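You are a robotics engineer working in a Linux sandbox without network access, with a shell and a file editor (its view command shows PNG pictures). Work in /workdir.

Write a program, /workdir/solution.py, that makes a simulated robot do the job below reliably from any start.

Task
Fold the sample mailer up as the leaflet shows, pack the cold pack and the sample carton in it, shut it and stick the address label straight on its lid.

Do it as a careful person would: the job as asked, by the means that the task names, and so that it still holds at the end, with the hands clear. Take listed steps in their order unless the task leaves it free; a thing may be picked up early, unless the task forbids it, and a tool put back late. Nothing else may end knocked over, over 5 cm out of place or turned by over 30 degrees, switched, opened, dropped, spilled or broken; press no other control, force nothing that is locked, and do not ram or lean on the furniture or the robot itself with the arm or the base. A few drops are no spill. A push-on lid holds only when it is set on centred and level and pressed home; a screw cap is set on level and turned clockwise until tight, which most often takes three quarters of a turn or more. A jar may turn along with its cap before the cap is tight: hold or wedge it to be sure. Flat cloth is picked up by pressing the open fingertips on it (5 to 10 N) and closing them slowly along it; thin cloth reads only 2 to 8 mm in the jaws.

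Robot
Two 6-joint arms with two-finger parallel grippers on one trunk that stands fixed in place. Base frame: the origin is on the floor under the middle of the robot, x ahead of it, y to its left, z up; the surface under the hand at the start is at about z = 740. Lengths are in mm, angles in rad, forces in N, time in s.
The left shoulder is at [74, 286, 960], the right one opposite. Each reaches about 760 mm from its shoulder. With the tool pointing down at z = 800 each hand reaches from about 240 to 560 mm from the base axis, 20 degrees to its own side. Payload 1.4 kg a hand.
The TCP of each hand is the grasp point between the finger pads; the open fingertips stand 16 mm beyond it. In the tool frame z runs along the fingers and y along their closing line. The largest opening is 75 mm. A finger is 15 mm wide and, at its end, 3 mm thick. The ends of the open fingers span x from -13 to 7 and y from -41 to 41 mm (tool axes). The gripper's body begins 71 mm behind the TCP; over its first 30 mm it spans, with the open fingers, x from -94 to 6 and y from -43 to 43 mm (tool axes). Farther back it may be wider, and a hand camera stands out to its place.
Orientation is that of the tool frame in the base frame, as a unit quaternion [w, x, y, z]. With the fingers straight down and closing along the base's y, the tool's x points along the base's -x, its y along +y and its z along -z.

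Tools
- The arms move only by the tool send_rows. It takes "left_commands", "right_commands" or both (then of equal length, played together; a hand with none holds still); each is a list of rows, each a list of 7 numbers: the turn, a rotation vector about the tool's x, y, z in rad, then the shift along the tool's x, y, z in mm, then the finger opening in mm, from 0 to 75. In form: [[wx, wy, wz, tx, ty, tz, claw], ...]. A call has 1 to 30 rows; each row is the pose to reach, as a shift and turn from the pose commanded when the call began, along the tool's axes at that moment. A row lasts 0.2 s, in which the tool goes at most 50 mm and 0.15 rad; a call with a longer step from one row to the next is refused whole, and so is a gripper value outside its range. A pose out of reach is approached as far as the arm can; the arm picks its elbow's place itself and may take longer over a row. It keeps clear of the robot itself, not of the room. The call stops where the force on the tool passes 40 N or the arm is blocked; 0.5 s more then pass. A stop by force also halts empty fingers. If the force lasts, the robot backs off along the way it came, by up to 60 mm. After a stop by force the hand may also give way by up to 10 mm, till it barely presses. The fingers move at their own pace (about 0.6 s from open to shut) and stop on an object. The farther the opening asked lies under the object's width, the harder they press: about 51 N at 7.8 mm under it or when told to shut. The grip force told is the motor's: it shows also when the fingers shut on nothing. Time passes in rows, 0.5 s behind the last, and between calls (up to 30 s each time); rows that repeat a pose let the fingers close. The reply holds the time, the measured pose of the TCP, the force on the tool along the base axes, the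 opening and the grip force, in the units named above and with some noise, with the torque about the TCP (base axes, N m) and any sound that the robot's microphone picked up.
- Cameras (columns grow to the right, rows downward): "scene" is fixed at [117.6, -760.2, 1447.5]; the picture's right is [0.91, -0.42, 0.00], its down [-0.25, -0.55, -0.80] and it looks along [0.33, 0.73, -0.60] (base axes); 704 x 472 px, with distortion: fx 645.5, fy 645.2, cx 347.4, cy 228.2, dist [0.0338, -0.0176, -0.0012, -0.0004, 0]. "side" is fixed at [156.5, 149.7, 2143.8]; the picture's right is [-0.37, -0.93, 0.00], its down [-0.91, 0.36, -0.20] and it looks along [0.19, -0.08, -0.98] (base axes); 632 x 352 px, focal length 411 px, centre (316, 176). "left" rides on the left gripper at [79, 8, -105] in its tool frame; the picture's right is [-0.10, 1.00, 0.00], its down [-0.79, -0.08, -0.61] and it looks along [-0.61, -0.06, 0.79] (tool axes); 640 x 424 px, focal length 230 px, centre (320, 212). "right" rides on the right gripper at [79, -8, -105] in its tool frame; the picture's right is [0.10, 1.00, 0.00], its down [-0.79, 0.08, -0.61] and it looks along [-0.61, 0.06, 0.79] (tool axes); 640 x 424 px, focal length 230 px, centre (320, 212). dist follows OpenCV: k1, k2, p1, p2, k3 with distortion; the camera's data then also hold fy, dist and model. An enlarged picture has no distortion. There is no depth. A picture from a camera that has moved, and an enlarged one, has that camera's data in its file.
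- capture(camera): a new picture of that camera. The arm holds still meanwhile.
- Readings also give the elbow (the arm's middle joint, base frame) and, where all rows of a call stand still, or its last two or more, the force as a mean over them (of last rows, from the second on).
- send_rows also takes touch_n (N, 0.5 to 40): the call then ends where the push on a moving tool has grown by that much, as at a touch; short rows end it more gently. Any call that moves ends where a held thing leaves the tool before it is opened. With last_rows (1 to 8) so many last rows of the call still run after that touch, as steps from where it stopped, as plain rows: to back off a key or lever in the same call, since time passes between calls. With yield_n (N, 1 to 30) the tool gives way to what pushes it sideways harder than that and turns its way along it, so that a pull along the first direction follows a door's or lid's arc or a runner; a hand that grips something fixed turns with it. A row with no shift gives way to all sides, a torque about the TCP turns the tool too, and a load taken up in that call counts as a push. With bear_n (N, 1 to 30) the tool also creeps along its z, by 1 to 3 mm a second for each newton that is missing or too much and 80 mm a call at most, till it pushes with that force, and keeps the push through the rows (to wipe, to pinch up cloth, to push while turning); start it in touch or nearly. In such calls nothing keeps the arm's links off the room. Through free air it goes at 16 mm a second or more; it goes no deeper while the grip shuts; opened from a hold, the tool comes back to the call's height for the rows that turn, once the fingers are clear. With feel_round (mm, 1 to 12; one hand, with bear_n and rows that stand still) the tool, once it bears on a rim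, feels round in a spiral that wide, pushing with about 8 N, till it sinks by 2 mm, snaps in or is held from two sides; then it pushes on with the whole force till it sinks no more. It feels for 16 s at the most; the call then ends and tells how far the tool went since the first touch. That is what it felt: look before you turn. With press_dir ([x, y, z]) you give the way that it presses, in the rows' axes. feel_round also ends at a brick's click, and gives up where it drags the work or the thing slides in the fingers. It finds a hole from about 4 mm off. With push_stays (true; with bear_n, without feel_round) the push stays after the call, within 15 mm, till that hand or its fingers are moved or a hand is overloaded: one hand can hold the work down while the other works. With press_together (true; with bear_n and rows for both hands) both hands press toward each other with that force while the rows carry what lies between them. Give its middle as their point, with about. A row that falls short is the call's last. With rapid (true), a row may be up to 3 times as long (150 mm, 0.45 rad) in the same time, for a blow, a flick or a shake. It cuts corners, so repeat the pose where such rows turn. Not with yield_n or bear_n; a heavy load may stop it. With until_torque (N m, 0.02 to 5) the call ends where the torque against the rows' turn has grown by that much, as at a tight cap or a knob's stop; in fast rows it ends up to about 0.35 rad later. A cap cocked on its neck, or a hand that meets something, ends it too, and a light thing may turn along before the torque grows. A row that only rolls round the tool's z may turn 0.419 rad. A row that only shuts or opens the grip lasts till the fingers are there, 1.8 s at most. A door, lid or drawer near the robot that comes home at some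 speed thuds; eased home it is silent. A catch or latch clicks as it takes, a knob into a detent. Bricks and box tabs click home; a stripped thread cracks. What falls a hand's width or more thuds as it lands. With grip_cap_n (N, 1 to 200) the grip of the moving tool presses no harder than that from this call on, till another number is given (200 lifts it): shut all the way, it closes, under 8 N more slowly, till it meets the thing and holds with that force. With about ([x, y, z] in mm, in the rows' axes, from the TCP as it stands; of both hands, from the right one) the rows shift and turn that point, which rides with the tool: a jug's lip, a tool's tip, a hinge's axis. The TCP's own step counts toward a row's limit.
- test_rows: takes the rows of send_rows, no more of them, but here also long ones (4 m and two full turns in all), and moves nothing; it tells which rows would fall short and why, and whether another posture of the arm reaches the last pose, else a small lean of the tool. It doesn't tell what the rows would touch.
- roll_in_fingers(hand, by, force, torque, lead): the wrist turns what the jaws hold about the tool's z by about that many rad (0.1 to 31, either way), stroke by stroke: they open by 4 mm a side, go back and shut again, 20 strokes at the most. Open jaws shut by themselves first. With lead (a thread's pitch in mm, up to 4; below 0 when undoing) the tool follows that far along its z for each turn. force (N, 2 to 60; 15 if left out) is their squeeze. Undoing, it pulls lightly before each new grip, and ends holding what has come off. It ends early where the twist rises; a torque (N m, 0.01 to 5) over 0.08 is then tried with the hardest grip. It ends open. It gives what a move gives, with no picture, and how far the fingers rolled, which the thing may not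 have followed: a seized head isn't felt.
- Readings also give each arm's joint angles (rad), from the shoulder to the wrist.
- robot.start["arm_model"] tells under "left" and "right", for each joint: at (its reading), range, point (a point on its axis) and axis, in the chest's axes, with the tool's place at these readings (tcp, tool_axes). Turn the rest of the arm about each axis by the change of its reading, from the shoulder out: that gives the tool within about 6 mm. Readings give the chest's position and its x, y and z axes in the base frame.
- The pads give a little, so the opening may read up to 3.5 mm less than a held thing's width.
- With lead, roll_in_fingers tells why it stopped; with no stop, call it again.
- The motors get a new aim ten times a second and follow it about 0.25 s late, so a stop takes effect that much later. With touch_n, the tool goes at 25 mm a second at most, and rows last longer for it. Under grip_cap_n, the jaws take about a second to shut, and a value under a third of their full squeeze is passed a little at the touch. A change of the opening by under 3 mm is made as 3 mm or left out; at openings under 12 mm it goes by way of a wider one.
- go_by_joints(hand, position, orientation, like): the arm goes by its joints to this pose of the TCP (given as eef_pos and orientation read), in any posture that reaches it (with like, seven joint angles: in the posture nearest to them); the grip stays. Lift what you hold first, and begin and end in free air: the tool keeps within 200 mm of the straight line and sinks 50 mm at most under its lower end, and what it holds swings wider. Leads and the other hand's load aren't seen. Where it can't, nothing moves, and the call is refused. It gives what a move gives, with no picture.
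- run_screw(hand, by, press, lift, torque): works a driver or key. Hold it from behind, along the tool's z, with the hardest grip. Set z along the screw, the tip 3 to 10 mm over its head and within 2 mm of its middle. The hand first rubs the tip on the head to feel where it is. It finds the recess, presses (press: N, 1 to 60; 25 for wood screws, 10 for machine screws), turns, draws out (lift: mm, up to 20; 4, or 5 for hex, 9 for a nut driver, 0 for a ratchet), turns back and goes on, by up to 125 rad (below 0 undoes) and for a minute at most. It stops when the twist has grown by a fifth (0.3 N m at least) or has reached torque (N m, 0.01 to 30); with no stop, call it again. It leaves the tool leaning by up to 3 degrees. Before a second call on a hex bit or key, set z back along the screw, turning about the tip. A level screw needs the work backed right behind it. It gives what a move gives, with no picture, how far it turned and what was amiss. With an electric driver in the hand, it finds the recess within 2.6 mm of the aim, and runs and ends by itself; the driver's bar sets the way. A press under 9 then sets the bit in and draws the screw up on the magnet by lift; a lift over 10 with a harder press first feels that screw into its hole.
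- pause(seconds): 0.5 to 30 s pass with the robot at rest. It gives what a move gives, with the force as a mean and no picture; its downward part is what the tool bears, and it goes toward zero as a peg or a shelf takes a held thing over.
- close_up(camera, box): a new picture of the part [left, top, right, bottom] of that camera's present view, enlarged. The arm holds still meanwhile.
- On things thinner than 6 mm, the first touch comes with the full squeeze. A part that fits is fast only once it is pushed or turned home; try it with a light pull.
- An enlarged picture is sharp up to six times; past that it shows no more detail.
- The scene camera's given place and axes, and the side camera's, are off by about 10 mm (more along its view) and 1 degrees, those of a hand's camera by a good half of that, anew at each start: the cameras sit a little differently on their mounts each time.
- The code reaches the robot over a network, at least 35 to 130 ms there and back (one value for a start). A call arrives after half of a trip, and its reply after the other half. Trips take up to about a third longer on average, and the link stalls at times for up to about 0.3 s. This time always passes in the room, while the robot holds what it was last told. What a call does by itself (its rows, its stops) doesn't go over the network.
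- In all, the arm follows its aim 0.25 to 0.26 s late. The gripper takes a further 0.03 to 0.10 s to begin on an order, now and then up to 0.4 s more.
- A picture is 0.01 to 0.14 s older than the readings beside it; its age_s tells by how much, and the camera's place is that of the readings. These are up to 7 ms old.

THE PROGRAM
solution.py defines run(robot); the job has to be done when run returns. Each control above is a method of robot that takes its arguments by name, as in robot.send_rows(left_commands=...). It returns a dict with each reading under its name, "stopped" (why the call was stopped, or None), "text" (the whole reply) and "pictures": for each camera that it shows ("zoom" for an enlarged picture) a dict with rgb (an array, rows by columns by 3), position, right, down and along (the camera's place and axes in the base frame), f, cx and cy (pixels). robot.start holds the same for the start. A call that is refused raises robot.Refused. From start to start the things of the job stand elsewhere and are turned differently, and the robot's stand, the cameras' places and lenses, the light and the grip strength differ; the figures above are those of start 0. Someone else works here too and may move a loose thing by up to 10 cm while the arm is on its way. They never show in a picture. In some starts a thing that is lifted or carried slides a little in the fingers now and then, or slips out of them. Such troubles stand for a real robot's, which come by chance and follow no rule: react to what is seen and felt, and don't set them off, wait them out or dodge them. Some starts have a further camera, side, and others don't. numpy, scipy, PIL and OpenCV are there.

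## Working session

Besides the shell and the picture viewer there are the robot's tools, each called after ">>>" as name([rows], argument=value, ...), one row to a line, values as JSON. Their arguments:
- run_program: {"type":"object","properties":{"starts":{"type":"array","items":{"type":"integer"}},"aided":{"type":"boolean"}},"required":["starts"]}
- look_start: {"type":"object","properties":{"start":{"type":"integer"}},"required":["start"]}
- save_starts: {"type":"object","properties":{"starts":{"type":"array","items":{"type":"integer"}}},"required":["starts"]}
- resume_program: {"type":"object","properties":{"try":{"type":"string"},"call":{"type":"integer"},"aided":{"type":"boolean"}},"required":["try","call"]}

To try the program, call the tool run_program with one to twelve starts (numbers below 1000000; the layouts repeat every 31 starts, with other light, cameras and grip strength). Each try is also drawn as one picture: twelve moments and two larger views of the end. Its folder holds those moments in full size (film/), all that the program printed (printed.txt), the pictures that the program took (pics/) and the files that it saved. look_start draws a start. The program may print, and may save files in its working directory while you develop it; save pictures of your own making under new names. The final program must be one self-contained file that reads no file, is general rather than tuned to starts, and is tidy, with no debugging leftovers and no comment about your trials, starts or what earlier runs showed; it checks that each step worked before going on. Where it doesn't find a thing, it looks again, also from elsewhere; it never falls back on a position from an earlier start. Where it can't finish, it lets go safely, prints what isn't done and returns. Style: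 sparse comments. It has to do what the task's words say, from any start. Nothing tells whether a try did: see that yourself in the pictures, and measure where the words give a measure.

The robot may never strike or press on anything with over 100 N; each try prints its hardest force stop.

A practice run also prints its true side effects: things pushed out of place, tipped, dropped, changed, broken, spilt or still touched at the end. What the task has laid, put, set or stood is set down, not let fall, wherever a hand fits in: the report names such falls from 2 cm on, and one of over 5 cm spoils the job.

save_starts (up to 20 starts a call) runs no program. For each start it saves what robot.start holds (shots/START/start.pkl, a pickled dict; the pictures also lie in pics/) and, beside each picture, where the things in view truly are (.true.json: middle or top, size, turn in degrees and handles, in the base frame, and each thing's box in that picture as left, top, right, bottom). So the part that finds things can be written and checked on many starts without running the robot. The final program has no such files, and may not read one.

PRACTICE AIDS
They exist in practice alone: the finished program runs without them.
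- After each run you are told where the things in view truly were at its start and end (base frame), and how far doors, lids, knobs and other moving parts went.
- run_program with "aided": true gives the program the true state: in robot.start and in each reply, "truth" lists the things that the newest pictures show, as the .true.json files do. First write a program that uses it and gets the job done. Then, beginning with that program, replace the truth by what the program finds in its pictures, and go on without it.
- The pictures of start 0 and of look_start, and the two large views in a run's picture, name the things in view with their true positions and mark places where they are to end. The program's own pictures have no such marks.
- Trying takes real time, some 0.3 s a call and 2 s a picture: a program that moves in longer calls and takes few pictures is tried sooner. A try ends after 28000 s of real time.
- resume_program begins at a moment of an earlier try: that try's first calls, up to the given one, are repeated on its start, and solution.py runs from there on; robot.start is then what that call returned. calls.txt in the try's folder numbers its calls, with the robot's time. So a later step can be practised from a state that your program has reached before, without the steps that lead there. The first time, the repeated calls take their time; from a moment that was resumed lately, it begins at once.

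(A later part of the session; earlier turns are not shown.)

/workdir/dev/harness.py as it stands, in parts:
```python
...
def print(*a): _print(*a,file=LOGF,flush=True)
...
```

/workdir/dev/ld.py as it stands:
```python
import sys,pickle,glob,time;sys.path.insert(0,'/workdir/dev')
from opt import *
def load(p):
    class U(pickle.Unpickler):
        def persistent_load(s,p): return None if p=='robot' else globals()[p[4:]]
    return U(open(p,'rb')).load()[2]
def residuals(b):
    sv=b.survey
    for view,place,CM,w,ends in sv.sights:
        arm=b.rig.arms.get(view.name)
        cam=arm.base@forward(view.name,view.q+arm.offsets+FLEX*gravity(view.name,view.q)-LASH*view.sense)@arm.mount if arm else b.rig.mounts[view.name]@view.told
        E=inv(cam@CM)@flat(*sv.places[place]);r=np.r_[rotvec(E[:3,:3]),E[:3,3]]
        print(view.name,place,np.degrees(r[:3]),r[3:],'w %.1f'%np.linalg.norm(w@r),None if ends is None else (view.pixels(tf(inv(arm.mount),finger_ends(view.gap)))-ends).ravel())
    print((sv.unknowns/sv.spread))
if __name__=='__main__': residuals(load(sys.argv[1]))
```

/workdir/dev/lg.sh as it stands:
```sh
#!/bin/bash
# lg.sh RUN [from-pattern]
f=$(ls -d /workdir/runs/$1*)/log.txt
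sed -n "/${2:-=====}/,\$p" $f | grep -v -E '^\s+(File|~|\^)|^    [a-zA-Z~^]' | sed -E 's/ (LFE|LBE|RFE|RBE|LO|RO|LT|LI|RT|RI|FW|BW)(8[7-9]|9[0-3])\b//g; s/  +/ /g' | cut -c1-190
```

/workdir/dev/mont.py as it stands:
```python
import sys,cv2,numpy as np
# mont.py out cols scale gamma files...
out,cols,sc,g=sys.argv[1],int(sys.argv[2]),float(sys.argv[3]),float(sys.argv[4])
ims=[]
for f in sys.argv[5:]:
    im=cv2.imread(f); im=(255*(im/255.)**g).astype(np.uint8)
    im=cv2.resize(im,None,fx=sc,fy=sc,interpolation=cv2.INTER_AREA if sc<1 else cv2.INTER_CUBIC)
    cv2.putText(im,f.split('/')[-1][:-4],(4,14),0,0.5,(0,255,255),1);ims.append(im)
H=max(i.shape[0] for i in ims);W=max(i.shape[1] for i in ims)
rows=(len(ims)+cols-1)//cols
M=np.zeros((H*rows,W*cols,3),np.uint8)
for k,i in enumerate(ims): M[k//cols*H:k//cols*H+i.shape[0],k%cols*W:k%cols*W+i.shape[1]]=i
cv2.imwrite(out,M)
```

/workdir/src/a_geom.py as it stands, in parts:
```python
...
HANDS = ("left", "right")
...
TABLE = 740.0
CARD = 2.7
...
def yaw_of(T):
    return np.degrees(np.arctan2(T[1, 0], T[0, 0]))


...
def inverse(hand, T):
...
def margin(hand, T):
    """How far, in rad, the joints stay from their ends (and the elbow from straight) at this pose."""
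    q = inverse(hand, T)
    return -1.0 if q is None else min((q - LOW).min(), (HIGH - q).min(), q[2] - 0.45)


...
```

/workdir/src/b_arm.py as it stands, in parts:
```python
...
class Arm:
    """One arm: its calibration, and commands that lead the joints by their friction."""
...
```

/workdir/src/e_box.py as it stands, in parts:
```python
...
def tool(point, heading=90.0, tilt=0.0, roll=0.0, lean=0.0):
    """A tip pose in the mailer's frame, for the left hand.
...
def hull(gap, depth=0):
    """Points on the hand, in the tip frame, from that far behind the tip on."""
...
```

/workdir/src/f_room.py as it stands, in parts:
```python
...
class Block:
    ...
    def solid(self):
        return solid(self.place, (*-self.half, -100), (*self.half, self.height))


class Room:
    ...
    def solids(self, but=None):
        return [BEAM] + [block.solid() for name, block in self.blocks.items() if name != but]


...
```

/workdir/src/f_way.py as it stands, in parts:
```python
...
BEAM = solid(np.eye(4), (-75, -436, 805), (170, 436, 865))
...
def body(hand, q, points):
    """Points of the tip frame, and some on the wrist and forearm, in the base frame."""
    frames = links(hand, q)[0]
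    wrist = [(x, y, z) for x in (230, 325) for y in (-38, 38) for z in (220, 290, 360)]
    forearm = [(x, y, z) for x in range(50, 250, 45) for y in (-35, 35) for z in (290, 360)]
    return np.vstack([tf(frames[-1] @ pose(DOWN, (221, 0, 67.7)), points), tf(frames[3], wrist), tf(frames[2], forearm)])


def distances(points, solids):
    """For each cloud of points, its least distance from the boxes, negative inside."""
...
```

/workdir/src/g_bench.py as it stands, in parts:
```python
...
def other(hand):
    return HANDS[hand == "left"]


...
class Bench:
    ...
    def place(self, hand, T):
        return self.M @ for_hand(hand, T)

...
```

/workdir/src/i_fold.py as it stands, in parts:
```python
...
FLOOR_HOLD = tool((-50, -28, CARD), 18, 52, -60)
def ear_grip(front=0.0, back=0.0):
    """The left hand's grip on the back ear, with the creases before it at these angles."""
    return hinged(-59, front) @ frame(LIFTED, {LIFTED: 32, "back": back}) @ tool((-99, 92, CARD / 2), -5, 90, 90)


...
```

>>> run_program(starts=[0,3,8,12,20,27], aided=true)

```text
start 0: the program ran to its end; ended at 715 s after 342 calls; force stops 0; side effects: parcel is still touched; parcel right back ear is still touched; parcel right front ear is still touched; picture: runs/083_start0/film.png
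truly, at the start (base frame, mm): sample mailer middle [392.0, -102.0, 741.0], turned -89.0 degrees; cold pack middle [280.0, 188.0, 749.0], turned -86.0 degrees; sample mailer inside top [396.0, -102.0, 743.0], turned -89.0 degrees; sample carton middle [521.0, 118.0, 749.0], turned -172.0 degrees; address label middle [537.0, -322.0, 816.0], turned -70.0 degrees; sample mailer left front ear middle [300.0, 7.0, 741.0], turned to -0.0 degrees (shut 90.0, open 0.0); sample mailer left wall top middle [389.0, 53.0, 741.0], turned to 0.0 degrees (shut 90.0, open 0.0); sample mailer left inner wall middle [388.0, 87.0, 741.0], turned to 0.0 degrees (shut 90.0, open 0.0); sample mailer left outer wall middle [389.0, 18.0, 741.0], turned to -0.0 degrees (shut 90.0, open 0.0); sample mailer front wall middle [302.0, -104.0, 741.0], turned to 0.0 degrees (shut 90.0, open 0.0); sample mailer right front ear middle [306.0, -215.0, 741.0], turned to -0.0 degrees (shut 90.0, open 0.0); sample mailer right outer wall middle [395.0, -222.0, 741.0], turned to -0.0 degrees (shut 90.0, open 0.0); sample mailer left back ear middle [479.0, 11.0, 741.0], turned to 0.0 degrees (shut 90.0, open 0.0); sample mailer right wall top middle [396.0, -257.0, 741.0], turned to 0.0 degrees (shut 90.0, open 0.0); sample mailer right inner wall middle [397.0, -291.0, 741.0], turned to 0.0 degrees (shut 90.0, open 0.0); sample mailer back wall middle [483.0, -100.0, 741.0], turned to -0.0 degrees (shut 90.0, open 0.0)
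truly, at the end (base frame, mm): sample mailer middle [391.0, 53.0, 741.0], turned -92.0 degrees; cold pack middle [290.0, 324.0, 749.0], turned -73.0 degrees; sample mailer inside top [395.0, 53.0, 743.0], turned -92.0 degrees; sample carton middle [626.0, 300.0, 749.0], turned -162.0 degrees; address label middle [537.0, -322.0, 815.0], turned -70.0 degrees; sample mailer right back ear middle [422.0, -32.0, 772.0], turned to 91.3 degrees (shut 90.0, open 0.0); sample mailer right outer wall middle [388.0, -67.0, 742.0], turned to 0.4 degrees (shut 90.0, open 0.0); sample mailer right front ear middle [338.0, -30.0, 781.0], turned to 90.4 degrees (shut 90.0, open 0.0); sample mailer right wall top middle [386.0, -102.0, 742.0], turned to -0.3 degrees (shut 90.0, open 0.0); sample mailer back wall middle [451.0, 51.0, 773.0], turned to 89.0 degrees (shut 90.0, open 0.0); sample mailer right inner wall middle [385.0, -136.0, 742.0], turned to 0.3 degrees (shut 90.0, open 0.0); sample mailer front wall middle [317.0, 55.0, 769.0], turned to 61.0 degrees (shut 90.0, open 0.0); sample mailer right lid wing middle [449.0, -49.0, 863.0], turned to 2.7 degrees (shut 90.0, open 0.0); sample mailer left lid wing middle [456.0, 152.0, 863.0], turned to 0.8 degrees (shut 90.0, open 0.0); sample mailer tuck flap middle [455.0, 51.0, 947.0], turned to -0.0 degrees (shut 90.0, open 0.0); sample mailer lid middle [453.0, 51.0, 862.0], turned to -0.4 degrees (shut 90.0, open 0.0)
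truly, parts that move: sample mailer left front ear turns from 90 (shut) to 0 (open) degrees: -0 at the start, -9.1 to 1 on the way, 0.8 at the end; sample mailer left wall top turns from 90 (shut) to 0 (open) degrees: 0 at the start, 0 to 4.2 on the way, 1 at the end; sample mailer left inner wall turns from 90 (shut) to 0 (open) degrees: 0 at the start, 0 to 1 on the way, 1 at the end; sample mailer left outer wall turns from 90 (shut) to 0 (open) degrees: -0 at the start, -5.8 to 1.7 on the way, 0.1 at the end; sample mailer front wall turns from 90 (shut) to 0 (open) degrees: 0 at the start, 0 to 91 on the way, 61 at the end; sample mailer right front ear turns from 90 (shut) to 0 (open) degrees: -0 at the start, -0.2 to 172 on the way, 90.4 at the end; sample mailer right outer wall turns from 90 (shut) to 0 (open) degrees: -0 at the start, -0 to 2.3 on the way, 0.4 at the end; sample mailer left back ear turns from 90 (shut) to 0 (open) degrees: 0 at the start, -32.2 to 172 on the way, 89 at the end
[201] miss crease_back something is in the left hand's way
[214] miss crease_back something is in the left hand's way
[236] look release_back 0.82 (-0.7 0.3 -0.0) LBE+23
[246] look raise_walls 0.81 (-1.6 -0.3 -0.0) LBE+23
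[253] look move_on 0.79 (-1.2 -0.3 0.4) LBE+23
[265] look fold_ear 0.80 (-1.3 -1.0 -0.0) LBE+24
[277] look fold_ear 0.81 (-1.4 -0.4 0.3) LBE+25
[285] look right_back 0.78 (-0.7 0.4 0.2) LBE+25
[326] miss fold_ear_left_front something is in the left hand's way
[334] miss fold_ear_left_front something is in the left hand's way
[342] miss fold_ear_left_front something is in the left hand's way
ENDED in 4 folding the ears in: Trouble('an ear does not stay in') calls 342 pics 121 834s

start 3: the program ran to its end; ended at 825 s after 337 calls; force stops 1, the hardest at 40 N; side effects: none; picture: runs/083_start3/film.png
truly, at the start (base frame, mm): sample mailer middle [540.0, -55.0, 741.0], turned 63.0 degrees; cold pack middle [505.0, 376.0, 749.0], turned 177.0 degrees; sample mailer inside top [537.0, -53.0, 743.0], turned 63.0 degrees; sample carton middle [487.0, 210.0, 749.0], turned 154.0 degrees; address label middle [432.0, -361.0, 816.0], turned -118.0 degrees; sample mailer tuck flap middle [304.0, 63.0, 741.0], turned to -0.0 degrees (shut 90.0, open 0.0); sample mailer right lid wing middle [424.0, 115.0, 741.0], turned to 0.0 degrees (shut 90.0, open 0.0); sample mailer lid middle [380.0, 25.0, 741.0], turned to -0.0 degrees (shut 90.0, open 0.0); sample mailer left lid wing middle [334.0, -64.0, 741.0], turned to 0.0 degrees (shut 90.0, open 0.0); sample mailer left back ear middle [411.0, -115.0, 741.0], turned to 0.0 degrees (shut 90.0, open 0.0); sample mailer right back ear middle [510.0, 84.0, 741.0], turned to 0.0 degrees (shut 90.0, open 0.0); sample mailer back wall middle [459.0, -15.0, 741.0], turned to -0.0 degrees (shut 90.0, open 0.0); sample mailer left wall top middle [471.0, -194.0, 741.0], turned to 0.0 degrees (shut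 90.0, open 0.0); sample mailer left inner wall middle [456.0, -224.0, 741.0], turned to 0.0 degrees (shut 90.0, open 0.0); sample mailer left outer wall middle [487.0, -162.0, 741.0], turned to -0.0 degrees (shut 90.0, open 0.0); sample mailer right outer wall middle [594.0, 52.0, 741.0], turned to -0.0 degrees (shut 90.0, open 0.0)
truly, at the end (base frame, mm): sample mailer middle [401.0, -10.0, 742.0], turned -79.0 degrees; cold pack middle [505.0, 376.0, 749.0], turned 177.0 degrees; sample mailer inside top [405.0, -9.0, 743.0], turned -79.0 degrees; sample carton middle [628.0, 303.0, 749.0], turned 166.0 degrees; address label middle [432.0, -361.0, 816.0], turned -118.0 degrees; label feeder middle [485.0, -390.0, 777.0], turned -118.0 degrees; sample mailer left inner wall middle [365.0, 176.0, 742.0], turned to 0.0 degrees (shut 90.0, open 0.0); sample mailer left wall top middle [371.0, 142.0, 742.0], turned to -0.0 degrees (shut 90.0, open 0.0); sample mailer right inner wall middle [436.0, -196.0, 742.0], turned to 0.0 degrees (shut 90.0, open 0.0); sample mailer right front ear middle [334.0, -136.0, 742.0], turned to 0.4 degrees (shut 90.0, open 0.0); sample mailer right wall top middle [430.0, -162.0, 742.0], turned to -0.0 degrees (shut 90.0, open 0.0); sample mailer left outer wall middle [378.0, 108.0, 742.0], turned to -0.0 degrees (shut 90.0, open 0.0); sample mailer left front ear middle [292.0, 82.0, 742.0], turned to 0.0 degrees (shut 90.0, open 0.0)
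truly, parts that move: sample mailer tuck flap turns from 90 (shut) to 0 (open) degrees: -0 at the start, -0 to 0.1 on the way, 0.1 at the end; sample mailer right lid wing turns from 90 (shut) to 0 (open) degrees: 0 at the start, 0 to 0.1 on the way, 0.1 at the end; sample mailer lid turns from 90 (shut) to 0 (open) degrees: -0 at the start, -0 to -0 on the way, 0 at the end; sample mailer left lid wing turns from 90 (shut) to 0 (open) degrees: 0 at the start, 0 to 0.1 on the way, -0 at the end; sample mailer left back ear turns from 90 (shut) to 0 (open) degrees: 0 at the start, 0 to 0 on the way, 0 at the end; sample mailer right back ear turns from 90 (shut) to 0 (open) degrees: 0 at the start, 0 to 0 on the way, 0 at the end; sample mailer back wall turns from 90 (shut) to 0 (open) degrees: -0 at the start, -0 to -0 on the way, -0 at the end; sample mailer left wall top turns from 90 (shut) to 0 (open) degrees: 0 at the start, -0.1 to 0 on the way, -0 at the end
[80] stop in push_blank<place_blank stopped in row 30 (left hand): the arm was blocked (hand on something 
[93] stop in push_blank<place_blank stopped in row 24 (left hand): the arm was blocked (hand on something 
[121] stop in push_blank<place_blank stopped in row 18 (left hand): the force on the tool passed its limit 
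[134] failed place_blank gaps 60.5 59.5 
[203] failed place_blank gaps 60.3 59.8 
[270] failed place_blank gaps 60.3 59.8 
[337] failed place_blank gaps 60.3 59.8 
ENDED in 2 laying the blank out: Trouble('the flat mailer does not come into place') calls 337 pics 84 563s

start 8: the program ran to its end; ended at 451 s after 194 calls; force stops 0; side effects: parcel is still touched; parcel left back ear is still touched; picture: runs/083_start8/film.png
truly, at the start (base frame, mm): sample mailer middle [451.0, 19.0, 741.0], turned -155.0 degrees; cold pack middle [335.0, 244.0, 749.0], turned -38.0 degrees; sample mailer inside top [452.0, 16.0, 743.0], turned -155.0 degrees; sample carton middle [373.0, 404.0, 749.0], turned -22.0 degrees; address label middle [413.0, -388.0, 816.0], turned -55.0 degrees; sample mailer right inner wall middle [280.0, -62.0, 741.0], turned to 0.0 degrees (shut 90.0, open 0.0); sample mailer right wall top middle [311.0, -47.0, 741.0], turned to 0.0 degrees (shut 90.0, open 0.0); sample mailer right outer wall middle [342.0, -32.0, 741.0], turned to -0.0 degrees (shut 90.0, open 0.0); sample mailer right front ear middle [312.0, 52.0, 741.0], turned to -0.0 degrees (shut 90.0, open 0.0); sample mailer right back ear middle [388.0, -109.0, 741.0], turned to 0.0 degrees (shut 90.0, open 0.0); sample mailer right lid wing middle [437.0, -187.0, 741.0], turned to 0.0 degrees (shut 90.0, open 0.0); sample mailer front wall middle [412.0, 101.0, 741.0], turned to 0.0 degrees (shut 90.0, open 0.0); sample mailer back wall middle [489.0, -63.0, 741.0], turned to -0.0 degrees (shut 90.0, open 0.0); sample mailer lid middle [527.0, -143.0, 741.0], turned to -0.0 degrees (shut 90.0, open 0.0); sample mailer left front ear middle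 [513.0, 147.0, 741.0], turned to -0.0 degrees (shut 90.0, open 0.0); sample mailer left outer wall middle [559.0, 71.0, 741.0], turned to -0.0 degrees (shut 90.0, open 0.0)
truly, at the end (base frame, mm): sample mailer middle [351.0, -54.0, 742.0], turned -93.0 degrees; cold pack middle [542.0, 358.0, 749.0], turned -18.0 degrees; sample mailer inside top [355.0, -55.0, 743.0], turned -93.0 degrees; sample carton middle [398.0, 435.0, 749.0], turned -18.0 degrees; address label middle [413.0, -388.0, 816.0], turned -55.0 degrees; sample mailer left back ear middle [447.0, 48.0, 755.0], turned to 30.8 degrees (shut 90.0, open 0.0); sample mailer right outer wall middle [344.0, -174.0, 742.0], turned to 0.5 degrees (shut 90.0, open 0.0); sample mailer right front ear middle [261.0, -160.0, 759.0], turned to 0.2 degrees (shut 90.0, open 0.0); sample mailer front wall middle [267.0, -49.0, 760.0], turned to 35.6 degrees (shut 90.0, open 0.0); sample mailer left lid wing middle [537.0, 35.0, 742.0], turned to 0.0 degrees (shut 90.0, open 0.0); sample mailer left outer wall middle [358.0, 65.0, 742.0], turned to 0.6 degrees (shut 90.0, open 0.0); sample mailer right wall top middle [342.0, -209.0, 742.0], turned to -0.0 degrees (shut 90.0, open 0.0); sample mailer left wall top middle [361.0, 100.0, 742.0], turned to 0.0 degrees (shut 90.0, open 0.0); sample mailer back wall middle [442.0, -60.0, 741.0], turned to -0.0 degrees (shut 90.0, open 0.0); sample mailer left inner wall middle [363.0, 134.0, 743.0], turned to 0.0 degrees (shut 90.0, open 0.0); sample mailer right back ear middle [434.0, -171.0, 742.0], turned to 0.1 degrees (shut 90.0, open 0.0)
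truly, parts that move: sample mailer right inner wall turns from 90 (shut) to 0 (open) degrees: 0 at the start, 0 to 0.1 on the way, 0 at the end; sample mailer right wall top turns from 90 (shut) to 0 (open) degrees: 0 at the start, 0 to 0 on the way, -0 at the end; sample mailer right outer wall turns from 90 (shut) to 0 (open) degrees: -0 at the start, -0 to 2.2 on the way, 0.5 at the end; sample mailer right front ear turns from 90 (shut) to 0 (open) degrees: -0 at the start, -0 to 0.2 on the way, 0.2 at the end; sample mailer right back ear turns from 90 (shut) to 0 (open) degrees: 0 at the start, 0 to 0.1 on the way, 0.1 at the end; sample mailer right lid wing turns from 90 (shut) to 0 (open) degrees: 0 at the start, 0 to 0.1 on the way, 0.1 at the end; sample mailer front wall turns from 90 (shut) to 0 (open) degrees: 0 at the start, 0 to 77.5 on the way, 35.6 at the end; sample mailer back wall turns from 90 (shut) to 0 (open) degrees: -0 at the start, -0.7 to 2.9 on the way, -0 at the end
[184] lever_back ["right hand : row 5 (row 5: the arm would meet the robot's body; short by 18.0 mm and 0.07 rad)"]
[184] failed hold_right gaps 2.1 0.0 FW34 LBE33 LO2
[185] lever_back ["right hand : row 1 (row 1: the arm would meet the robot's body; short by 30.0 mm and 0.122 rad)"]
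[189] lever_back ["right hand : row 5 (row 5: the arm would meet the robot's body; short by 13.0 mm and 0.052 rad)"]
[189] failed hold_right gaps 2.1 0.0 FW34 LBE33 LO2
[190] lever_back ["right hand : row 1 (row 1: the arm would meet the robot's body; short by 29.0 mm and 0.122 rad)"]
[194] lever_back ["right hand : row 5 (row 5: the arm would meet the robot's body; short by 10.0 mm and 0.035 rad)"]
[194] failed hold_right gaps 2.1 0.0 FW34 LBE33 LO2
ENDED in 3 raising the front and back walls: Trouble('the mailer could not be held down') calls 194 pics 60 367s

start 12: the program ran to its end; ended at 578 s after 267 calls; force stops 0; side effects: parcel front is still touched; picture: runs/083_start12/film.png
truly, at the start (base frame, mm): sample mailer middle [411.0, 109.0, 741.0], turned -119.0 degrees; cold pack middle [664.0, 233.0, 749.0], turned -61.0 degrees; sample mailer inside top [415.0, 107.0, 743.0], turned -119.0 degrees; sample carton middle [510.0, 472.0, 749.0], turned 47.0 degrees; address label middle [513.0, -202.0, 816.0], turned -122.0 degrees; sample mailer right inner wall middle [318.0, -56.0, 741.0], turned to 0.0 degrees (shut 90.0, open 0.0); sample mailer right wall top middle [335.0, -26.0, 741.0], turned to 0.0 degrees (shut 90.0, open 0.0); sample mailer right front ear middle [279.0, 56.0, 741.0], turned to -0.0 degrees (shut 90.0, open 0.0); sample mailer right outer wall middle [352.0, 5.0, 741.0], turned to -0.0 degrees (shut 90.0, open 0.0); sample mailer right back ear middle [434.0, -32.0, 741.0], turned to 0.0 degrees (shut 90.0, open 0.0); sample mailer left front ear middle [388.0, 250.0, 741.0], turned to -0.0 degrees (shut 90.0, open 0.0); sample mailer front wall middle [333.0, 153.0, 741.0], turned to 0.0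 degrees (shut 90.0, open 0.0); sample mailer left outer wall middle [470.0, 214.0, 741.0], turned to -0.0 degrees (shut 90.0, open 0.0); sample mailer left wall top middle [487.0, 244.0, 741.0], turned to 0.0 degrees (shut 90.0, open 0.0); sample mailer back wall middle [490.0, 64.0, 741.0], turned to -0.0 degrees (shut 90.0, open 0.0); sample mailer left inner wall middle [504.0, 274.0, 741.0], turned to 0.0 degrees (shut 90.0, open 0.0)
truly, at the end (base frame, mm): sample mailer middle [426.0, 169.0, 741.0], turned -90.0 degrees; cold pack middle [603.0, 357.0, 749.0], turned -49.0 degrees; sample mailer inside top [430.0, 169.0, 743.0], turned -90.0 degrees; sample carton middle [510.0, 472.0, 749.0], turned 47.0 degrees; address label middle [513.0, -202.0, 815.0], turned -122.0 degrees; sample mailer left front ear middle [367.0, 281.0, 772.0], turned to 1.1 degrees (shut 90.0, open 0.0); sample mailer front wall middle [366.0, 170.0, 773.0], turned to 88.6 degrees (shut 90.0, open 0.0); sample mailer left outer wall middle [426.0, 289.0, 742.0], turned to 0.0 degrees (shut 90.0, open 0.0); sample mailer left wall top middle [426.0, 324.0, 742.0], turned to 0.9 degrees (shut 90.0, open 0.0); sample mailer back wall middle [493.0, 169.0, 772.0], turned to 74.4 degrees (shut 90.0, open 0.0); sample mailer left back ear middle [500.0, 279.0, 769.0], turned to -15.2 degrees (shut 90.0, open 0.0); sample mailer left inner wall middle [426.0, 358.0, 742.0], turned to 0.7 degrees (shut 90.0, open 0.0); sample mailer right lid wing middle [524.0, 70.0, 856.0], turned to -16.6 degrees (shut 90.0, open 0.0); sample mailer left lid wing middle [518.0, 269.0, 858.0], turned to 1.3 degrees (shut 90.0, open 0.0); sample mailer right front ear middle [366.0, 58.0, 772.0],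 turned to 0.3 degrees (shut 90.0, open 0.0); sample mailer lid middle [518.0, 169.0, 857.0], turned to -0.6 degrees (shut 90.0, open 0.0)
truly, parts that move: sample mailer right inner wall turns from 90 (shut) to 0 (open) degrees: 0 at the start, 0 to 0.4 on the way, 0.3 at the end; sample mailer right wall top turns from 90 (shut) to 0 (open) degrees: 0 at the start, -0.3 to 0.9 on the way, -0.3 at the end; sample mailer right front ear turns from 90 (shut) to 0 (open) degrees: -0 at the start, -0 to 0.3 on the way, 0.3 at the end; sample mailer right outer wall turns from 90 (shut) to 0 (open) degrees: -0 at the start, -0 to 2.2 on the way, 0.4 at the end; sample mailer right back ear turns from 90 (shut) to 0 (open) degrees: 0 at the start, -31.6 to 0.3 on the way, -16.7 at the end; sample mailer left front ear turns from 90 (shut) to 0 (open) degrees: -0 at the start, -0 to 1.2 on the way, 1.1 at the end; sample mailer front wall turns from 90 (shut) to 0 (open) degrees: 0 at the start, 0 to 89.3 on the way, 88.6 at the end; sample mailer left outer wall turns from 90 (shut) to 0 (open) degrees: -0 at the start, -5.7 to 1.6 on the way, 0 at the end
[153] look lift_ear 0.72 (-0.5 0.0 -0.2) LBE+6
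[203] stop in crease_back<raise_walls stopped in row 6 (right hand): the arm was blocked (hand on something 
[203] failed hold_right gaps 59.7 0.0 FW34 BW68 LBE8 LO-2 LT2 LI4 RFE2 RO2 RW-15
[216] miss crease_back something is in the left hand's way
[238] look release_back 0.82 (0.4 0.7 -0.3) LBE+23
[248] look raise_walls 0.55 (-2.4 0.3 -0.3) LBE+23 LID+12
[256] look move_on 0.55 (-0.7 1.3 -0.6) LBE+22 LID+28
[263] look move_on 0.51 (-0.2 1.3 -0.3) LBE+21 LID+28
ENDED in 4 folding the ears in: error("OpenCV(4.12.0) /io/opencv/modules/imgproc/src/imgwarp.cpp:1713: error: (-215:Assertion failed) dst.cols < SHRT_MAX && dst.rows < SHRT_MAX && src.cols < SHRT_MAX && src.rows < SHRT_MAX in function 'remap'\n")^^^^^^^^^^^^^^^^^^^^^^^^^^^^^^^^^^^^^^^^^^^^^^^^^^^^^^^^^^^^^^^^
  File "solution.py", line 472, in sample
    return cv2.remap(image, m[..., 0], m[..., 1], cv2.INTER_LINEAR).reshape(uv.shape[:-1] + image.shape[2:])
           ~~~~~~~~~^^^^^^^^^^^^^^^^^^^^^^^^^^^^^^^^^^^^^^^^^^^^^^^
cv2.error: OpenCV(4.12.0) /io/opencv/modules/imgproc/src/imgwarp.cpp:1713: error: (-215:Assertion failed) dst.cols < SHRT_MAX && dst.rows < SHRT_MAX && src.cols < SHRT_MAX && src.rows < SHRT_MAX in function 'remap'

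 calls 267 pics 91 571s

start 20: the program ran to its end; ended at 983 s after 457 calls; force stops 0; side effects: parcel is still touched; parcel right front ear is still touched; parcel right back ear is still touched; picture: runs/083_start20/film.png
truly, at the start (base frame, mm): sample mailer middle [343.0, 57.0, 741.0], turned -73.0 degrees; cold pack middle [351.0, 457.0, 749.0], turned -21.0 degrees; sample mailer inside top [347.0, 58.0, 743.0], turned -73.0 degrees; sample carton middle [505.0, 362.0, 749.0], turned -180.0 degrees; address label middle [302.0, -342.0, 816.0], turned -54.0 degrees; label feeder middle [352.0, -306.0, 777.0], turned -54.0 degrees; sample mailer left wall top middle [297.0, 205.0, 741.0], turned to 0.0 degrees (shut 90.0, open 0.0); sample mailer left inner wall middle [287.0, 237.0, 741.0], turned to 0.0 degrees (shut 90.0, open 0.0); sample mailer left outer wall middle [308.0, 171.0, 741.0], turned to -0.0 degrees (shut 90.0, open 0.0); sample mailer left back ear middle [395.0, 189.0, 741.0], turned to 0.0 degrees (shut 90.0, open 0.0); sample mailer left front ear middle [225.0, 136.0, 741.0], turned to -0.0 degrees (shut 90.0, open 0.0); sample mailer left lid wing middle [485.0, 206.0, 741.0], turned to 0.0 degrees (shut 90.0, open 0.0); sample mailer back wall middle [430.0, 84.0, 741.0], turned to -0.0 degrees (shut 90.0, open 0.0); sample mailer front wall middle [257.0, 30.0, 741.0], turned to 0.0 degrees (shut 90.0, open 0.0); sample mailer lid middle [515.0, 110.0, 741.0], turned to -0.0 degrees (shut 90.0, open 0.0); sample mailer right back ear middle [461.0, -23.0, 741.0], turned to 0.0 degrees (shut 90.0, open 0.0)
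truly, at the end (base frame, mm): sample mailer middle [408.0, 41.0, 741.0], turned -89.0 degrees; cold pack middle [351.0, 457.0, 749.0], turned -21.0 degrees; sample mailer inside top [412.0, 42.0, 743.0], turned -89.0 degrees; sample carton middle [505.0, 362.0, 749.0], turned -180.0 degrees; address label middle [302.0, -342.0, 816.0], turned -54.0 degrees; sample mailer right front ear middle [376.0, -44.0, 772.0], turned to 90.2 degrees (shut 90.0, open 0.0); sample mailer right back ear middle [443.0, -43.0, 773.0], turned to 90.3 degrees (shut 90.0, open 0.0); sample mailer right outer wall middle [409.0, -79.0, 742.0], turned to 0.8 degrees (shut 90.0, open 0.0); sample mailer right wall top middle [410.0, -113.0, 742.0], turned to 0.8 degrees (shut 90.0, open 0.0); sample mailer front wall middle [349.0, 41.0, 773.0], turned to 90.1 degrees (shut 90.0, open 0.0); sample mailer back wall middle [469.0, 42.0, 773.0], turned to 87.0 degrees (shut 90.0, open 0.0); sample mailer right inner wall middle [410.0, -148.0, 744.0], turned to 0.5 degrees (shut 90.0, open 0.0); sample mailer right lid wing middle [475.0, -58.0, 862.0], turned to -0.2 degrees (shut 90.0, open 0.0); sample mailer tuck flap middle [479.0, 42.0, 947.0], turned to 0.0 degrees (shut 90.0, open 0.0); sample mailer left lid wing middle [480.0, 142.0, 862.0], turned to -16.8 degrees (shut 90.0, open 0.0); sample mailer lid middle [474.0, 42.0, 862.0], turned to -0.6 degrees (shut 90.0, open 0.0)
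truly, parts that move: sample mailer left wall top turns from 90 (shut) to 0 (open) degrees: 0 at the start, 0 to 71.5 on the way, 37.3 at the end; sample mailer left inner wall turns from 90 (shut) to 0 (open) degrees: 0 at the start, -1 to 13.6 on the way, -0.3 at the end; sample mailer left outer wall turns from 90 (shut) to 0 (open) degrees: -0 at the start, -8.3 to 18.1 on the way, 2.8 at the end; sample mailer left back ear turns from 90 (shut) to 0 (open) degrees: 0 at the start, -33.5 to 172 on the way, 70.7 at the end; sample mailer left front ear turns from 90 (shut) to 0 (open) degrees: -0 at the start, -0 to 171.4 on the way, 88 at the end; sample mailer left lid wing turns from 90 (shut) to 0 (open) degrees: 0 at the start, -41.7 to 0.3 on the way, -16.8 at the end; sample mailer back wall turns from 90 (shut) to 0 (open) degrees: -0 at the start, -0.4 to 150.8 on the way, 87 at the end; sample mailer front wall turns from 90 (shut) to 0 (open) degrees: 0 at the start, 0 to 91 on the way, 90.1 at the end
[149] failed lift_ear gaps 59.5 0.0 LFE-4 LBE5 LT2 LI2
[235] look release_back 0.76 (-0.2 -0.1 0.1) LBE+19
[319] look move_on 0.72 (4.5 0.6 -0.1) 
[331] look fold_ear 0.74 (3.7 0.8 -0.2) 
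[343] look fold_ear 0.74 (3.7 0.4 0.0) 
[381] failed roll_side_left gaps 60.0 2.2 FW90 BW87 TK-3 LFE86 LBE91 LO2 LT89 LI95 LW-17 RFE88 RBE96 RT2
[389] look roll_side 0.61 (0.5 -0.1 0.1) LI+97 LT+55 LBE+19
[419] failed roll_side_left gaps 60.5 2.2 FW90 BW87 TK-3 LFE86 LBE91 LO3 LT91 LI95 LW-17 RFE89 RBE97 RT3
[427] look roll_side 0.63 (0.5 -0.3 0.0) LI+96 LT+55
[457] failed roll_side_left gaps 59.8 2.2 FW90 BW87 TK-3 LFE87 LBE92 LO3 LT86 LI94 LW-17 RFE90 RBE97 RT3
ENDED in 5 rolling the side walls in: Trouble('a side wall does not lock') calls 457 pics 146 1347s

start 27: the program ran to its end; ended at 537 s after 236 calls; force stops 0; side effects: parcel left back ear is still touched; picture: runs/083_start27/film.png
truly, at the start (base frame, mm): sample mailer middle [423.0, 20.0, 741.0], turned -24.0 degrees; cold pack middle [462.0, 459.0, 749.0], turned -80.0 degrees; sample mailer inside top [424.0, 24.0, 743.0], turned -24.0 degrees; sample carton middle [277.0, 340.0, 749.0], turned 11.0 degrees; address label middle [557.0, -226.0, 816.0], turned -106.0 degrees; sample mailer left lid wing middle [403.0, 226.0, 741.0], turned to 0.0 degrees (shut 90.0, open 0.0); sample mailer left back ear middle [356.0, 147.0, 741.0], turned to 0.0 degrees (shut 90.0, open 0.0); sample mailer left inner wall middle [249.0, 96.0, 741.0], turned to 0.0 degrees (shut 90.0, open 0.0); sample mailer left wall top middle [281.0, 82.0, 741.0], turned to 0.0 degrees (shut 90.0, open 0.0); sample mailer left outer wall middle [313.0, 68.0, 741.0], turned to -0.0 degrees (shut 90.0, open 0.0); sample mailer lid middle [494.0, 185.0, 741.0], turned to -0.0 degrees (shut 90.0, open 0.0); sample mailer back wall middle [459.0, 104.0, 741.0], turned to -0.0 degrees (shut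 90.0, open 0.0); sample mailer tuck flap middle [528.0, 263.0, 741.0], turned to -0.0 degrees (shut 90.0, open 0.0); sample mailer left front ear middle [285.0, -17.0, 741.0], turned to -0.0 degrees (shut 90.0, open 0.0); sample mailer right lid wing middle [587.0, 146.0, 741.0], turned to 0.0 degrees (shut 90.0, open 0.0); sample mailer right back ear middle [560.0, 58.0, 741.0], turned to 0.0 degrees (shut 90.0, open 0.0)
truly, at the end (base frame, mm): sample mailer middle [386.0, -22.0, 742.0], turned -88.0 degrees; cold pack middle [462.0, 459.0, 749.0], turned -80.0 degrees; sample mailer inside top [390.0, -22.0, 743.0], turned -88.0 degrees; sample carton middle [340.0, 467.0, 749.0], turned 29.0 degrees; address label middle [557.0, -226.0, 816.0], turned -106.0 degrees; sample mailer left back ear middle [471.0, 88.0, 755.0], turned to 31.3 degrees (shut 90.0, open 0.0); sample mailer left lid wing middle [562.0, 84.0, 742.0], turned to 0.0 degrees (shut 90.0, open 0.0); sample mailer left outer wall middle [381.0, 98.0, 742.0], turned to 0.0 degrees (shut 90.0, open 0.0); sample mailer left wall top middle [380.0, 132.0, 742.0], turned to -0.0 degrees (shut 90.0, open 0.0); sample mailer back wall middle [476.0, -19.0, 742.0], turned to -0.2 degrees (shut 90.0, open 0.0); sample mailer left inner wall middle [379.0, 167.0, 742.0], turned to 0.0 degrees (shut 90.0, open 0.0); sample mailer lid middle [565.0, -16.0, 741.0], turned to 0.2 degrees (shut 90.0, open 0.0); sample mailer left front ear middle [292.0, 86.0, 742.0], turned to 0.0 degrees (shut 90.0, open 0.0); sample mailer tuck flap middle [650.0, -13.0, 742.0], turned to 0.0 degrees (shut 90.0, open 0.0); sample mailer front wall middle [295.0, -25.0, 742.0], turned to 0.1 degrees (shut 90.0, open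 0.0); sample mailer right outer wall middle [390.0, -142.0, 742.0], turned to 0.1 degrees (shut 90.0, open 0.0)
truly, parts that move: sample mailer left lid wing turns from 90 (shut) to 0 (open) degrees: 0 at the start, 0 to 0.1 on the way, 0 at the end; sample mailer left back ear turns from 90 (shut) to 0 (open) degrees: 0 at the start, 0 to 31.7 on the way, 31.3 at the end; sample mailer left inner wall turns from 90 (shut) to 0 (open) degrees: 0 at the start, 0 to 0 on the way, 0 at the end; sample mailer left wall top turns from 90 (shut) to 0 (open) degrees: 0 at the start, 0 to 0 on the way, -0 at the end; sample mailer left outer wall turns from 90 (shut) to 0 (open) degrees: -0 at the start, -0 to -0 on the way, 0 at the end; sample mailer lid turns from 90 (shut) to 0 (open) degrees: -0 at the start, -0 to 0.2 on the way, 0.2 at the end; sample mailer back wall turns from 90 (shut) to 0 (open) degrees: -0 at the start, -0.2 to -0 on the way, -0.2 at the end; sample mailer tuck flap turns from 90 (shut) to 0 (open) degrees: -0 at the start, -0 to -0 on the way, 0 at the end
[129] failed place_blank gaps 60.1 60.3 
[208] look lift_ear 0.67 (-0.7 0.1 0.2) LID+6 LBE+6
[220] miss hold_right something is in the right hand's way
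[228] miss hold_right something is in the right hand's way
[236] miss hold_right something is in the right hand's way
ENDED in 3 raising the front and back walls: Trouble('the mailer could not be held down') calls 236 pics 78 408s
```

```bash
cd /workdir; for s in 0 3 8 12 20 27; do echo "== $s"; grep -E "^(leaflet|sites|calibrated)" runs/083_start$s/log.txt | cut -c1-170; done; dev/lg.sh 083_start3 "===== 2" | grep -v sight | head -64 | cut -c1-150
```

```text
== 0
calibrated True (390 -103 -88.7) vs true (1.3 -2.1 -0.0)
leaflet (738 -48 -13.5) edge (226 -322 1.5)
sites (405 -60 -90.0) (405 -60 -90.0) (390 60 -90.0) (390 60 -90.0) (390 60 -90.0) (375 80 -80.0)
calibrated True (404 -55 -90.9) vs true (1.7 -2.4 -0.1)
== 3
calibrated True (546 -44 64.5) vs true (12.5 -0.9 1.5)
leaflet (802 12 -7.5) edge (286 62 1.5)
sites (420 -20 -90.0) (420 -20 -90.0) (420 40 -90.0) (420 40 -90.0) (405 80 -90.0) (390 80 -80.0)
== 8
calibrated True (447 18 -155.1) vs true (4.2 -1.4 -0.1)
leaflet (658 -124 -9.0) edge (178 -2 -1.5)
sites (360 -60 -90.0) (400 -60 -90.0) (390 80 -90.0) (390 60 -90.0) (360 80 -90.0) (360 80 -80.0)
calibrated True (349 -53 -92.6) vs true (-0.0 -2.9 0.1)
== 12
calibrated True (410 111 -119.4) vs true (-0.8 -2.0 -0.0)
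leaflet (770 -40 9.0) edge (282 270 0.0)
sites (390 -20 -90.0) (400 -20 -90.0) (420 180 -90.0) (390 60 -90.0) (390 60 -90.0) (390 160 -80.0)
calibrated True (395 -12 -91.5) vs true (-1.2 -1.6 0.3)
== 20
calibrated True (353 58 -72.5) vs true (2.0 10.3 0.3)
leaflet (686 -20 6.0) edge (190 30 0.0)
sites (375 20 -90.0) (400 20 -90.0) (420 60 -90.0) (420 40 -90.0) (435 180 -90.0) (375 140 -80.0)
calibrated True (365 30 -85.2) vs true (-1.2 9.9 0.0)
== 27
calibrated True (425 16 -23.8) vs true (3.6 -3.3 0.2)
leaflet (702 28 3.0) edge (174 -350 -1.5)
sites (390 -20 -90.0) (400 -20 -90.0) (405 120 -90.0) (390 60 -90.0) (390 60 -90.0) (375 60 -80.0)
calibrated True (382 -27 -87.9) vs true (4.0 -0.2 -0.5)
===== 2 laying the blank out
> place_blank 47
> slide 47 sample carton
 sample carton by [134.4 96.2] now (623 316 -13.1)
> locate_blank_left 53
> push_blank 55
> locate_blank_right 60
 (515 47 23.7) true [512.0, 37.0, 742.0]
> push_blank 62
> locate_blank_left 67
 (481 -106 6.0) true [472.0, -119.0, 742.0]
> push_blank 69
> locate_blank_right 74
 (391 35 -28.1) true [387.0, 28.0, 742.0]
> push_blank 76
!! stop in push_blank<place_blank stopped in row 30 (left hand): the arm was blocked (hand on something 
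> locate_blank_left 80
 (390 -20 -31.6) true [382.0, -29.0, 742.0]
> push_blank 83
> locate_blank_right 87
 (355 10 -43.1) true [350.0, 4.0, 742.0]
> push_blank 89
!! stop in push_blank<place_blank stopped in row 24 (left hand): the arm was blocked (hand on something 
> locate_blank_left 93
 (347 -23 -43.4) true [339.0, -31.0, 742.0]
> push_blank 96
> locate_blank_left 99
 (390 -31 -63.1) true [384.0, -40.0, 742.0]
> push_blank 101
> locate_blank_left 104
 (396 -33 -65.8) true [390.0, -41.0, 742.0]
> push_blank 106
> locate_blank_right 110
 (398 -23 -66.1) true [393.0, -29.0, 742.0]
> push_blank 112
> locate_blank_left 116
 (404 -23 -68.6) true [398.0, -32.0, 742.0]
> push_blank 118
!! stop in push_blank<place_blank stopped in row 18 (left hand): the force on the tool passed its limit 
> locate_blank_left 121
 (400 -35 -67.0) true [393.0, -44.0, 742.0]
> push_blank 124
> locate_blank_left 127
 (402 -37 -67.7) true [395.0, -45.0, 742.0]
!! failed place_blank gaps 60.5 59.5 
> place_blank 134
> locate_blank_left 134
> push_blank 136
> locate_blank_right 140
 (401 0 -75.3) true [397.0, -6.0, 742.0]
> push_blank 142
> locate_blank_left 146
 (403 1 -76.1) true [398.0, -7.0, 742.0]
> push_blank 148
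> locate_blank_left 151
 (404 -1 -76.7) true [398.0, -8.0, 742.0]
> push_blank 153
> locate_blank_left 156
 (405 -1 -77.2) true [399.0, -9.0, 742.0]
> push_blank 158
> locate_blank_left 161
 (404 -1 -77.2) true [399.0, -9.0, 742.0]
> push_blank 163
> locate_blank_left 166
```

```bash
cd /workdir; dev/lg.sh 083_start27 "> take_ear" | head -12; dev/lg.sh 083_start0 "> raise_back" | head -40 | cut -c1-170;  python dev/mont.py tmp/m.png 3 0.66 0.7 runs/083_start27/film/$(ls runs/083_start27/film | tail -1) runs/083_start8/film/$(ls runs/083_start8/film | tail -1) runs/083_start3/film/$(ls runs/083_start3/film | tail -1); ls runs/083_start27/film
```

```text
> take_ear 199
> lift_ear 199
 look 208 lift_ear le ri sc si share 0.67 moved (-0.3 0.2 -0.1) err (-0.7 0.1 0.2) | LBE6 | off LID+6 LBE+6 0.8s
!! look lift_ear 0.67 (-0.7 0.1 0.2) LID+6 LBE+6
> crease_front 211
 look 220 crease_front le ri sc si share 0.88 moved (-1.0 2.4 -0.8) err (-0.8 0.4 0.0) | LBE32 | off 0.2s
!! miss hold_right something is in the right hand's way
 look 228 crease_front le ri sc si share 0.89 moved (0.2 0.2 0.0) err (-0.7 0.6 0.2) | LBE31 | off 0.2s
!! miss hold_right something is in the right hand's way
 look 236 crease_front le ri sc si share 0.88 moved (0.0 0.4 -0.0) err (-0.8 0.4 -0.0) | LBE31 | off 0.2s
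!! miss hold_right something is in the right hand's way
Traceback (most recent call last):
> raise_back 172
 look 189 release_back le ri sc si share 0.87 moved (5.2 -7.0 1.2) err (-0.6 0.5 0.1) | LBE8 | off 1.6s
> push_away 189
> crease_back 189
 look 201 crease_back le ri sc si share 0.81 moved (0.2 0.2 -0.1) err (-0.3 0.8 -0.2) | FW35 BW60 | off 0.2s
!! miss crease_back something is in the left hand's way
> crease_back 201
 look 214 crease_back le ri sc si share 0.82 moved (-0.0 0.2 -0.0) err (-0.4 1.0 -0.2) | FW35 BW58 | off 0.2s
!! miss crease_back something is in the left hand's way
> crease_back 214
 look 236 release_back le ri sc si share 0.82 moved (-0.3 -0.5 0.1) err (-0.7 0.3 -0.0) | BW85 LBE-16 RBE-16 | off LBE+23 1.6s
!! look release_back 0.82 (-0.7 0.3 -0.0) LBE+23
> take_front 236
 look 246 raise_walls le ri sc si share 0.81 moved (13.7 -1.7 -1.1) err (-1.6 -0.3 -0.0) | BW81 LBE-16 | off LBE+23 1.0s
!! look raise_walls 0.81 (-1.6 -0.3 -0.0) LBE+23
CK 4 call 246 pics 81 497s
===== 4 folding the ears in
 look 253 move_on le ri sc si share 0.79 moved (5.9 -2.5 -0.0) err (-1.2 -0.3 0.4) | BW80 LBE-16 | off LBE+23 0.3s
!! look move_on 0.79 (-1.2 -0.3 0.4) LBE+23
> fold_ear_right_back 253
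 look 265 fold_ear le ri sc si share 0.80 moved (-0.4 -0.6 -0.4) err (-1.3 -1.0 -0.0) | BW72 LBE-16 | off LBE+24 1.8s
!! look fold_ear 0.80 (-1.3 -1.0 -0.0) LBE+24
> fold_ear_right_front 265
 look 277 fold_ear le ri sc si share 0.81 moved (-0.5 -0.5 -0.1) err (-1.4 -0.4 0.3) | BW72 LBE-16 | off LBE+25 2.0s
!! look fold_ear 0.81 (-1.4 -0.4 0.3) LBE+25
> right_back 277
 look 285 right_back le ri sc si share 0.78 moved (-2.1 -0.1 -0.0) err (-0.7 0.4 0.2) | BW83 LBE-16 RW3 | off LBE+25 1.1s
!! look right_back 0.78 (-0.7 0.4 0.2) LBE+25
> pinch_ears 286
 look 300 pinch_ears le ri sc si share 0.77 moved (-0.7 -1.0 0.3) err (-1.5 -0.7 0.2) | RW3 | off 0.9s
 look 306 fold_ears le ri sc si share 0.73 moved (0.5 2.0 -0.5) err (-0.7 0.4 0.0) | FW62 RW3 | off 1.7s
> fold_ear_left_back 306
 look 318 fold_ear le ri sc si share 0.77 moved (1.1 1.9 -1.2) err (-0.8 0.3 0.1) | FW62 RW3 | off 1.6s
> fold_ear_left_front 318
 look 326 fold_ear le ri sc si share 0.76 moved (1.5 0.2 0.0) err (-0.4 0.5 0.1) | FW61 RW3 | off 0.2s
!! miss fold_ear_left_front something is in the left hand's way
> fold_ear_left_front 326
 look 334 fold_ear le ri sc si share 0.76 moved (1.3 0.2 0.0) err (-0.5 0.7 -0.0) | FW61 RW3 | off 0.3s
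!! miss fold_ear_left_front something is in the left hand's way
> fold_ear_left_front 334
00_0s.png
01_29s.png
02_55s.png
03_81s.png
04_106s.png
05_146s.png
06_177s.png
07_225s.png
08_286s.png
09_357s.png
10_449s.png
11_537s.png
```

View /workdir/tmp/m.png

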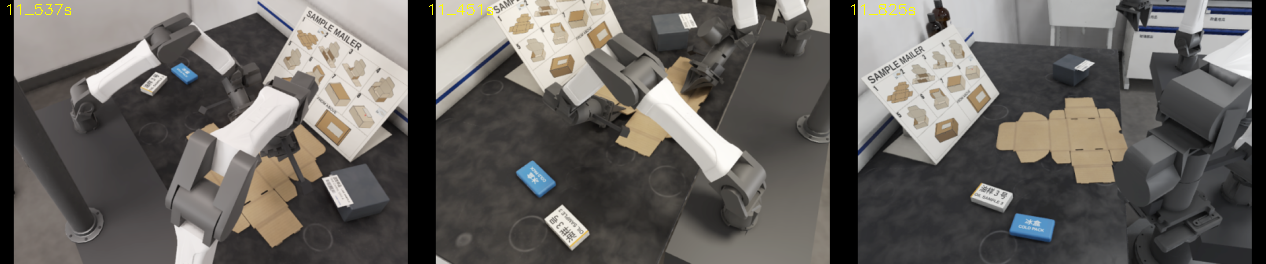

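```bash
cd /workdir; cat > dev/t_pose.py <<'EOF'
import sys;sys.path.insert(0,'/workdir/dev')
from ld import *
def report(b,hand,T,claw=0,tag=''):
    P=b.place(hand,T);q=inverse(hand,P);pts=body(hand,q,hull(claw))
    print(tag,hand,P[:3,3],'q',np.round(q,2).tolist(),'margin %.2f'%margin(hand,P),'beam %.0f'%distances(pts,[BEAM]),*['%s %.0f'%(n[:7],distances(pts,[k.solid()])) for n,k in b.room.blocks.items()],'table %.0f'%(pts[pts[:,2].argsort()][40:,2].min()-TABLE))
    return q
def arms(b,L,R):
    A={h:Arm(h) for h in HANDS}
    for h,(T,c) in zip(HANDS,(L,R)): A[h].q=inverse(h,b.place(h,T));A[h].gap=c
    return [round(distances(body(h,A[h].q,hull(round(A[h].gap))),A[other(h)].solids()).item()) for h in HANDS]
if __name__=='__main__':
    for s in (27,8,0,12,20,16):
        b=load(glob.glob(f'runs/0{79 if s==16 else 83}_start{s}/ck_3.pkl')[0]);print('start',s,b.M[:2,3],yaw_of(b.M))
        H=tool((-20,-88,CARD),30,32,-30);report(b,'right',H,tag='front hold');print(' arms',arms(b,(ear_grip(),0),(H,0)))
        report(b,'right',FLOOR_HOLD,tag='floor hold');print(' arms',arms(b,(ear_grip(),0),(FLOOR_HOLD,0)),arms(b,(ear_grip(back=44),0),(FLOOR_HOLD,0)))
EOF
python dev/t_pose.py
```

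```text
start 27 [381.9 -27.3] -87.87416377770523
front hold right [294.7 -50.5 742.7] q [0.83, 0.39, 2.51, -0.3, 1.44, -0.74] margin 0.54 beam 37 feeder 263 leaflet 384 cold pa 448 sample  440 table 33
 arms [184, 185]
floor hold right [355.8 -78.3 742.7] q [0.45, 0.59, 2.66, -0.81, 0.94, -1.66] margin 0.39 beam 52 feeder 145 leaflet 298 cold pa 482 sample  488 table 23
 arms [182, 177] [174, 168]
start 8 [349.2 -53.2] -92.56974782373238
front hold right [260.4 -69.2 742.7] q [0.91, 0.31, 2.67, -0.39, 1.52, -0.6] margin 0.39 beam 5 feeder 184 leaflet 369 cold pa 446 sample  466 table 33
 arms [184, 185]
floor hold right [ 319.  -101.9  742.7] q [0.47, 0.6, 2.86, -1.08, 1.01, -1.56] margin 0.19 beam 13 feeder 83 leaflet 269 cold pa 476 sample  504 table 23
 arms [181, 177] [173, 168]
start 0 [403.7 -54.9] -90.90697885391089
front hold right [315.4 -73.5 742.7] q [0.73, 0.38, 2.52, -0.3, 1.41, -0.78] margin 0.54 beam 58 feeder 212 leaflet 368 cold pa 308 sample  394 table 33
 arms [184, 185]
floor hold right [ 374.9 -104.5  742.7] q [0.34, 0.59, 2.64, -0.76, 0.91, -1.7] margin 0.36 beam 67 feeder 92 leaflet 258 cold pa 375 sample  411 table 23
 arms [182, 177] [174, 168]
start 12 [395.4 -11.7] -91.54603547538284
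front hold right [306.9 -29.3 742.7] q [0.86, 0.44, 2.41, -0.27, 1.49, -0.66] margin 0.64 beam 47 feeder 203 leaflet 428 cold pa 423 sample  457 table 33
 arms [184, 185]
floor hold right [366.1 -60.9 742.7] q [0.52, 0.62, 2.62, -0.87, 1.03, -1.54] margin 0.44 beam 53 feeder 83 leaflet 371 cold pa 435 sample  491 table 23
 arms [182, 177] [174, 167]
start 20 [364.6  30.3] -85.17425926831987
front hold right [278.6   2.9 742.7] q [0.98, 0.46, 2.38, -0.25, 1.49, -0.65] margin 0.68 beam 20 feeder 118 leaflet 376 cold pa 401 sample  358 table 33
 arms [184, 185]
floor hold right [341.  -21.9 742.7] q [0.64, 0.63, 2.59, -0.85, 1.04, -1.52] margin 0.46 beam 41 feeder 41 leaflet 291 cold pa 434 sample  377 table 23
 arms [183, 177] [174, 168]
start 16 [390.5   7.5] -88.50396104423628
front hold right [303.1 -14.8 742.7] q [0.89, 0.46, 2.37, -0.25, 1.47, -0.68] margin 0.68 beam 45 feeder 174 leaflet 373 cold pa 418 sample  418 table 33
 arms [184, 185]
floor hold right [363.8 -43.2 742.7] q [0.56, 0.63, 2.58, -0.82, 1.02, -1.55] margin 0.48 beam 57 feeder 68 leaflet 308 cold pa 440 sample  467 table 23
 arms [183, 177] [174, 167]
```

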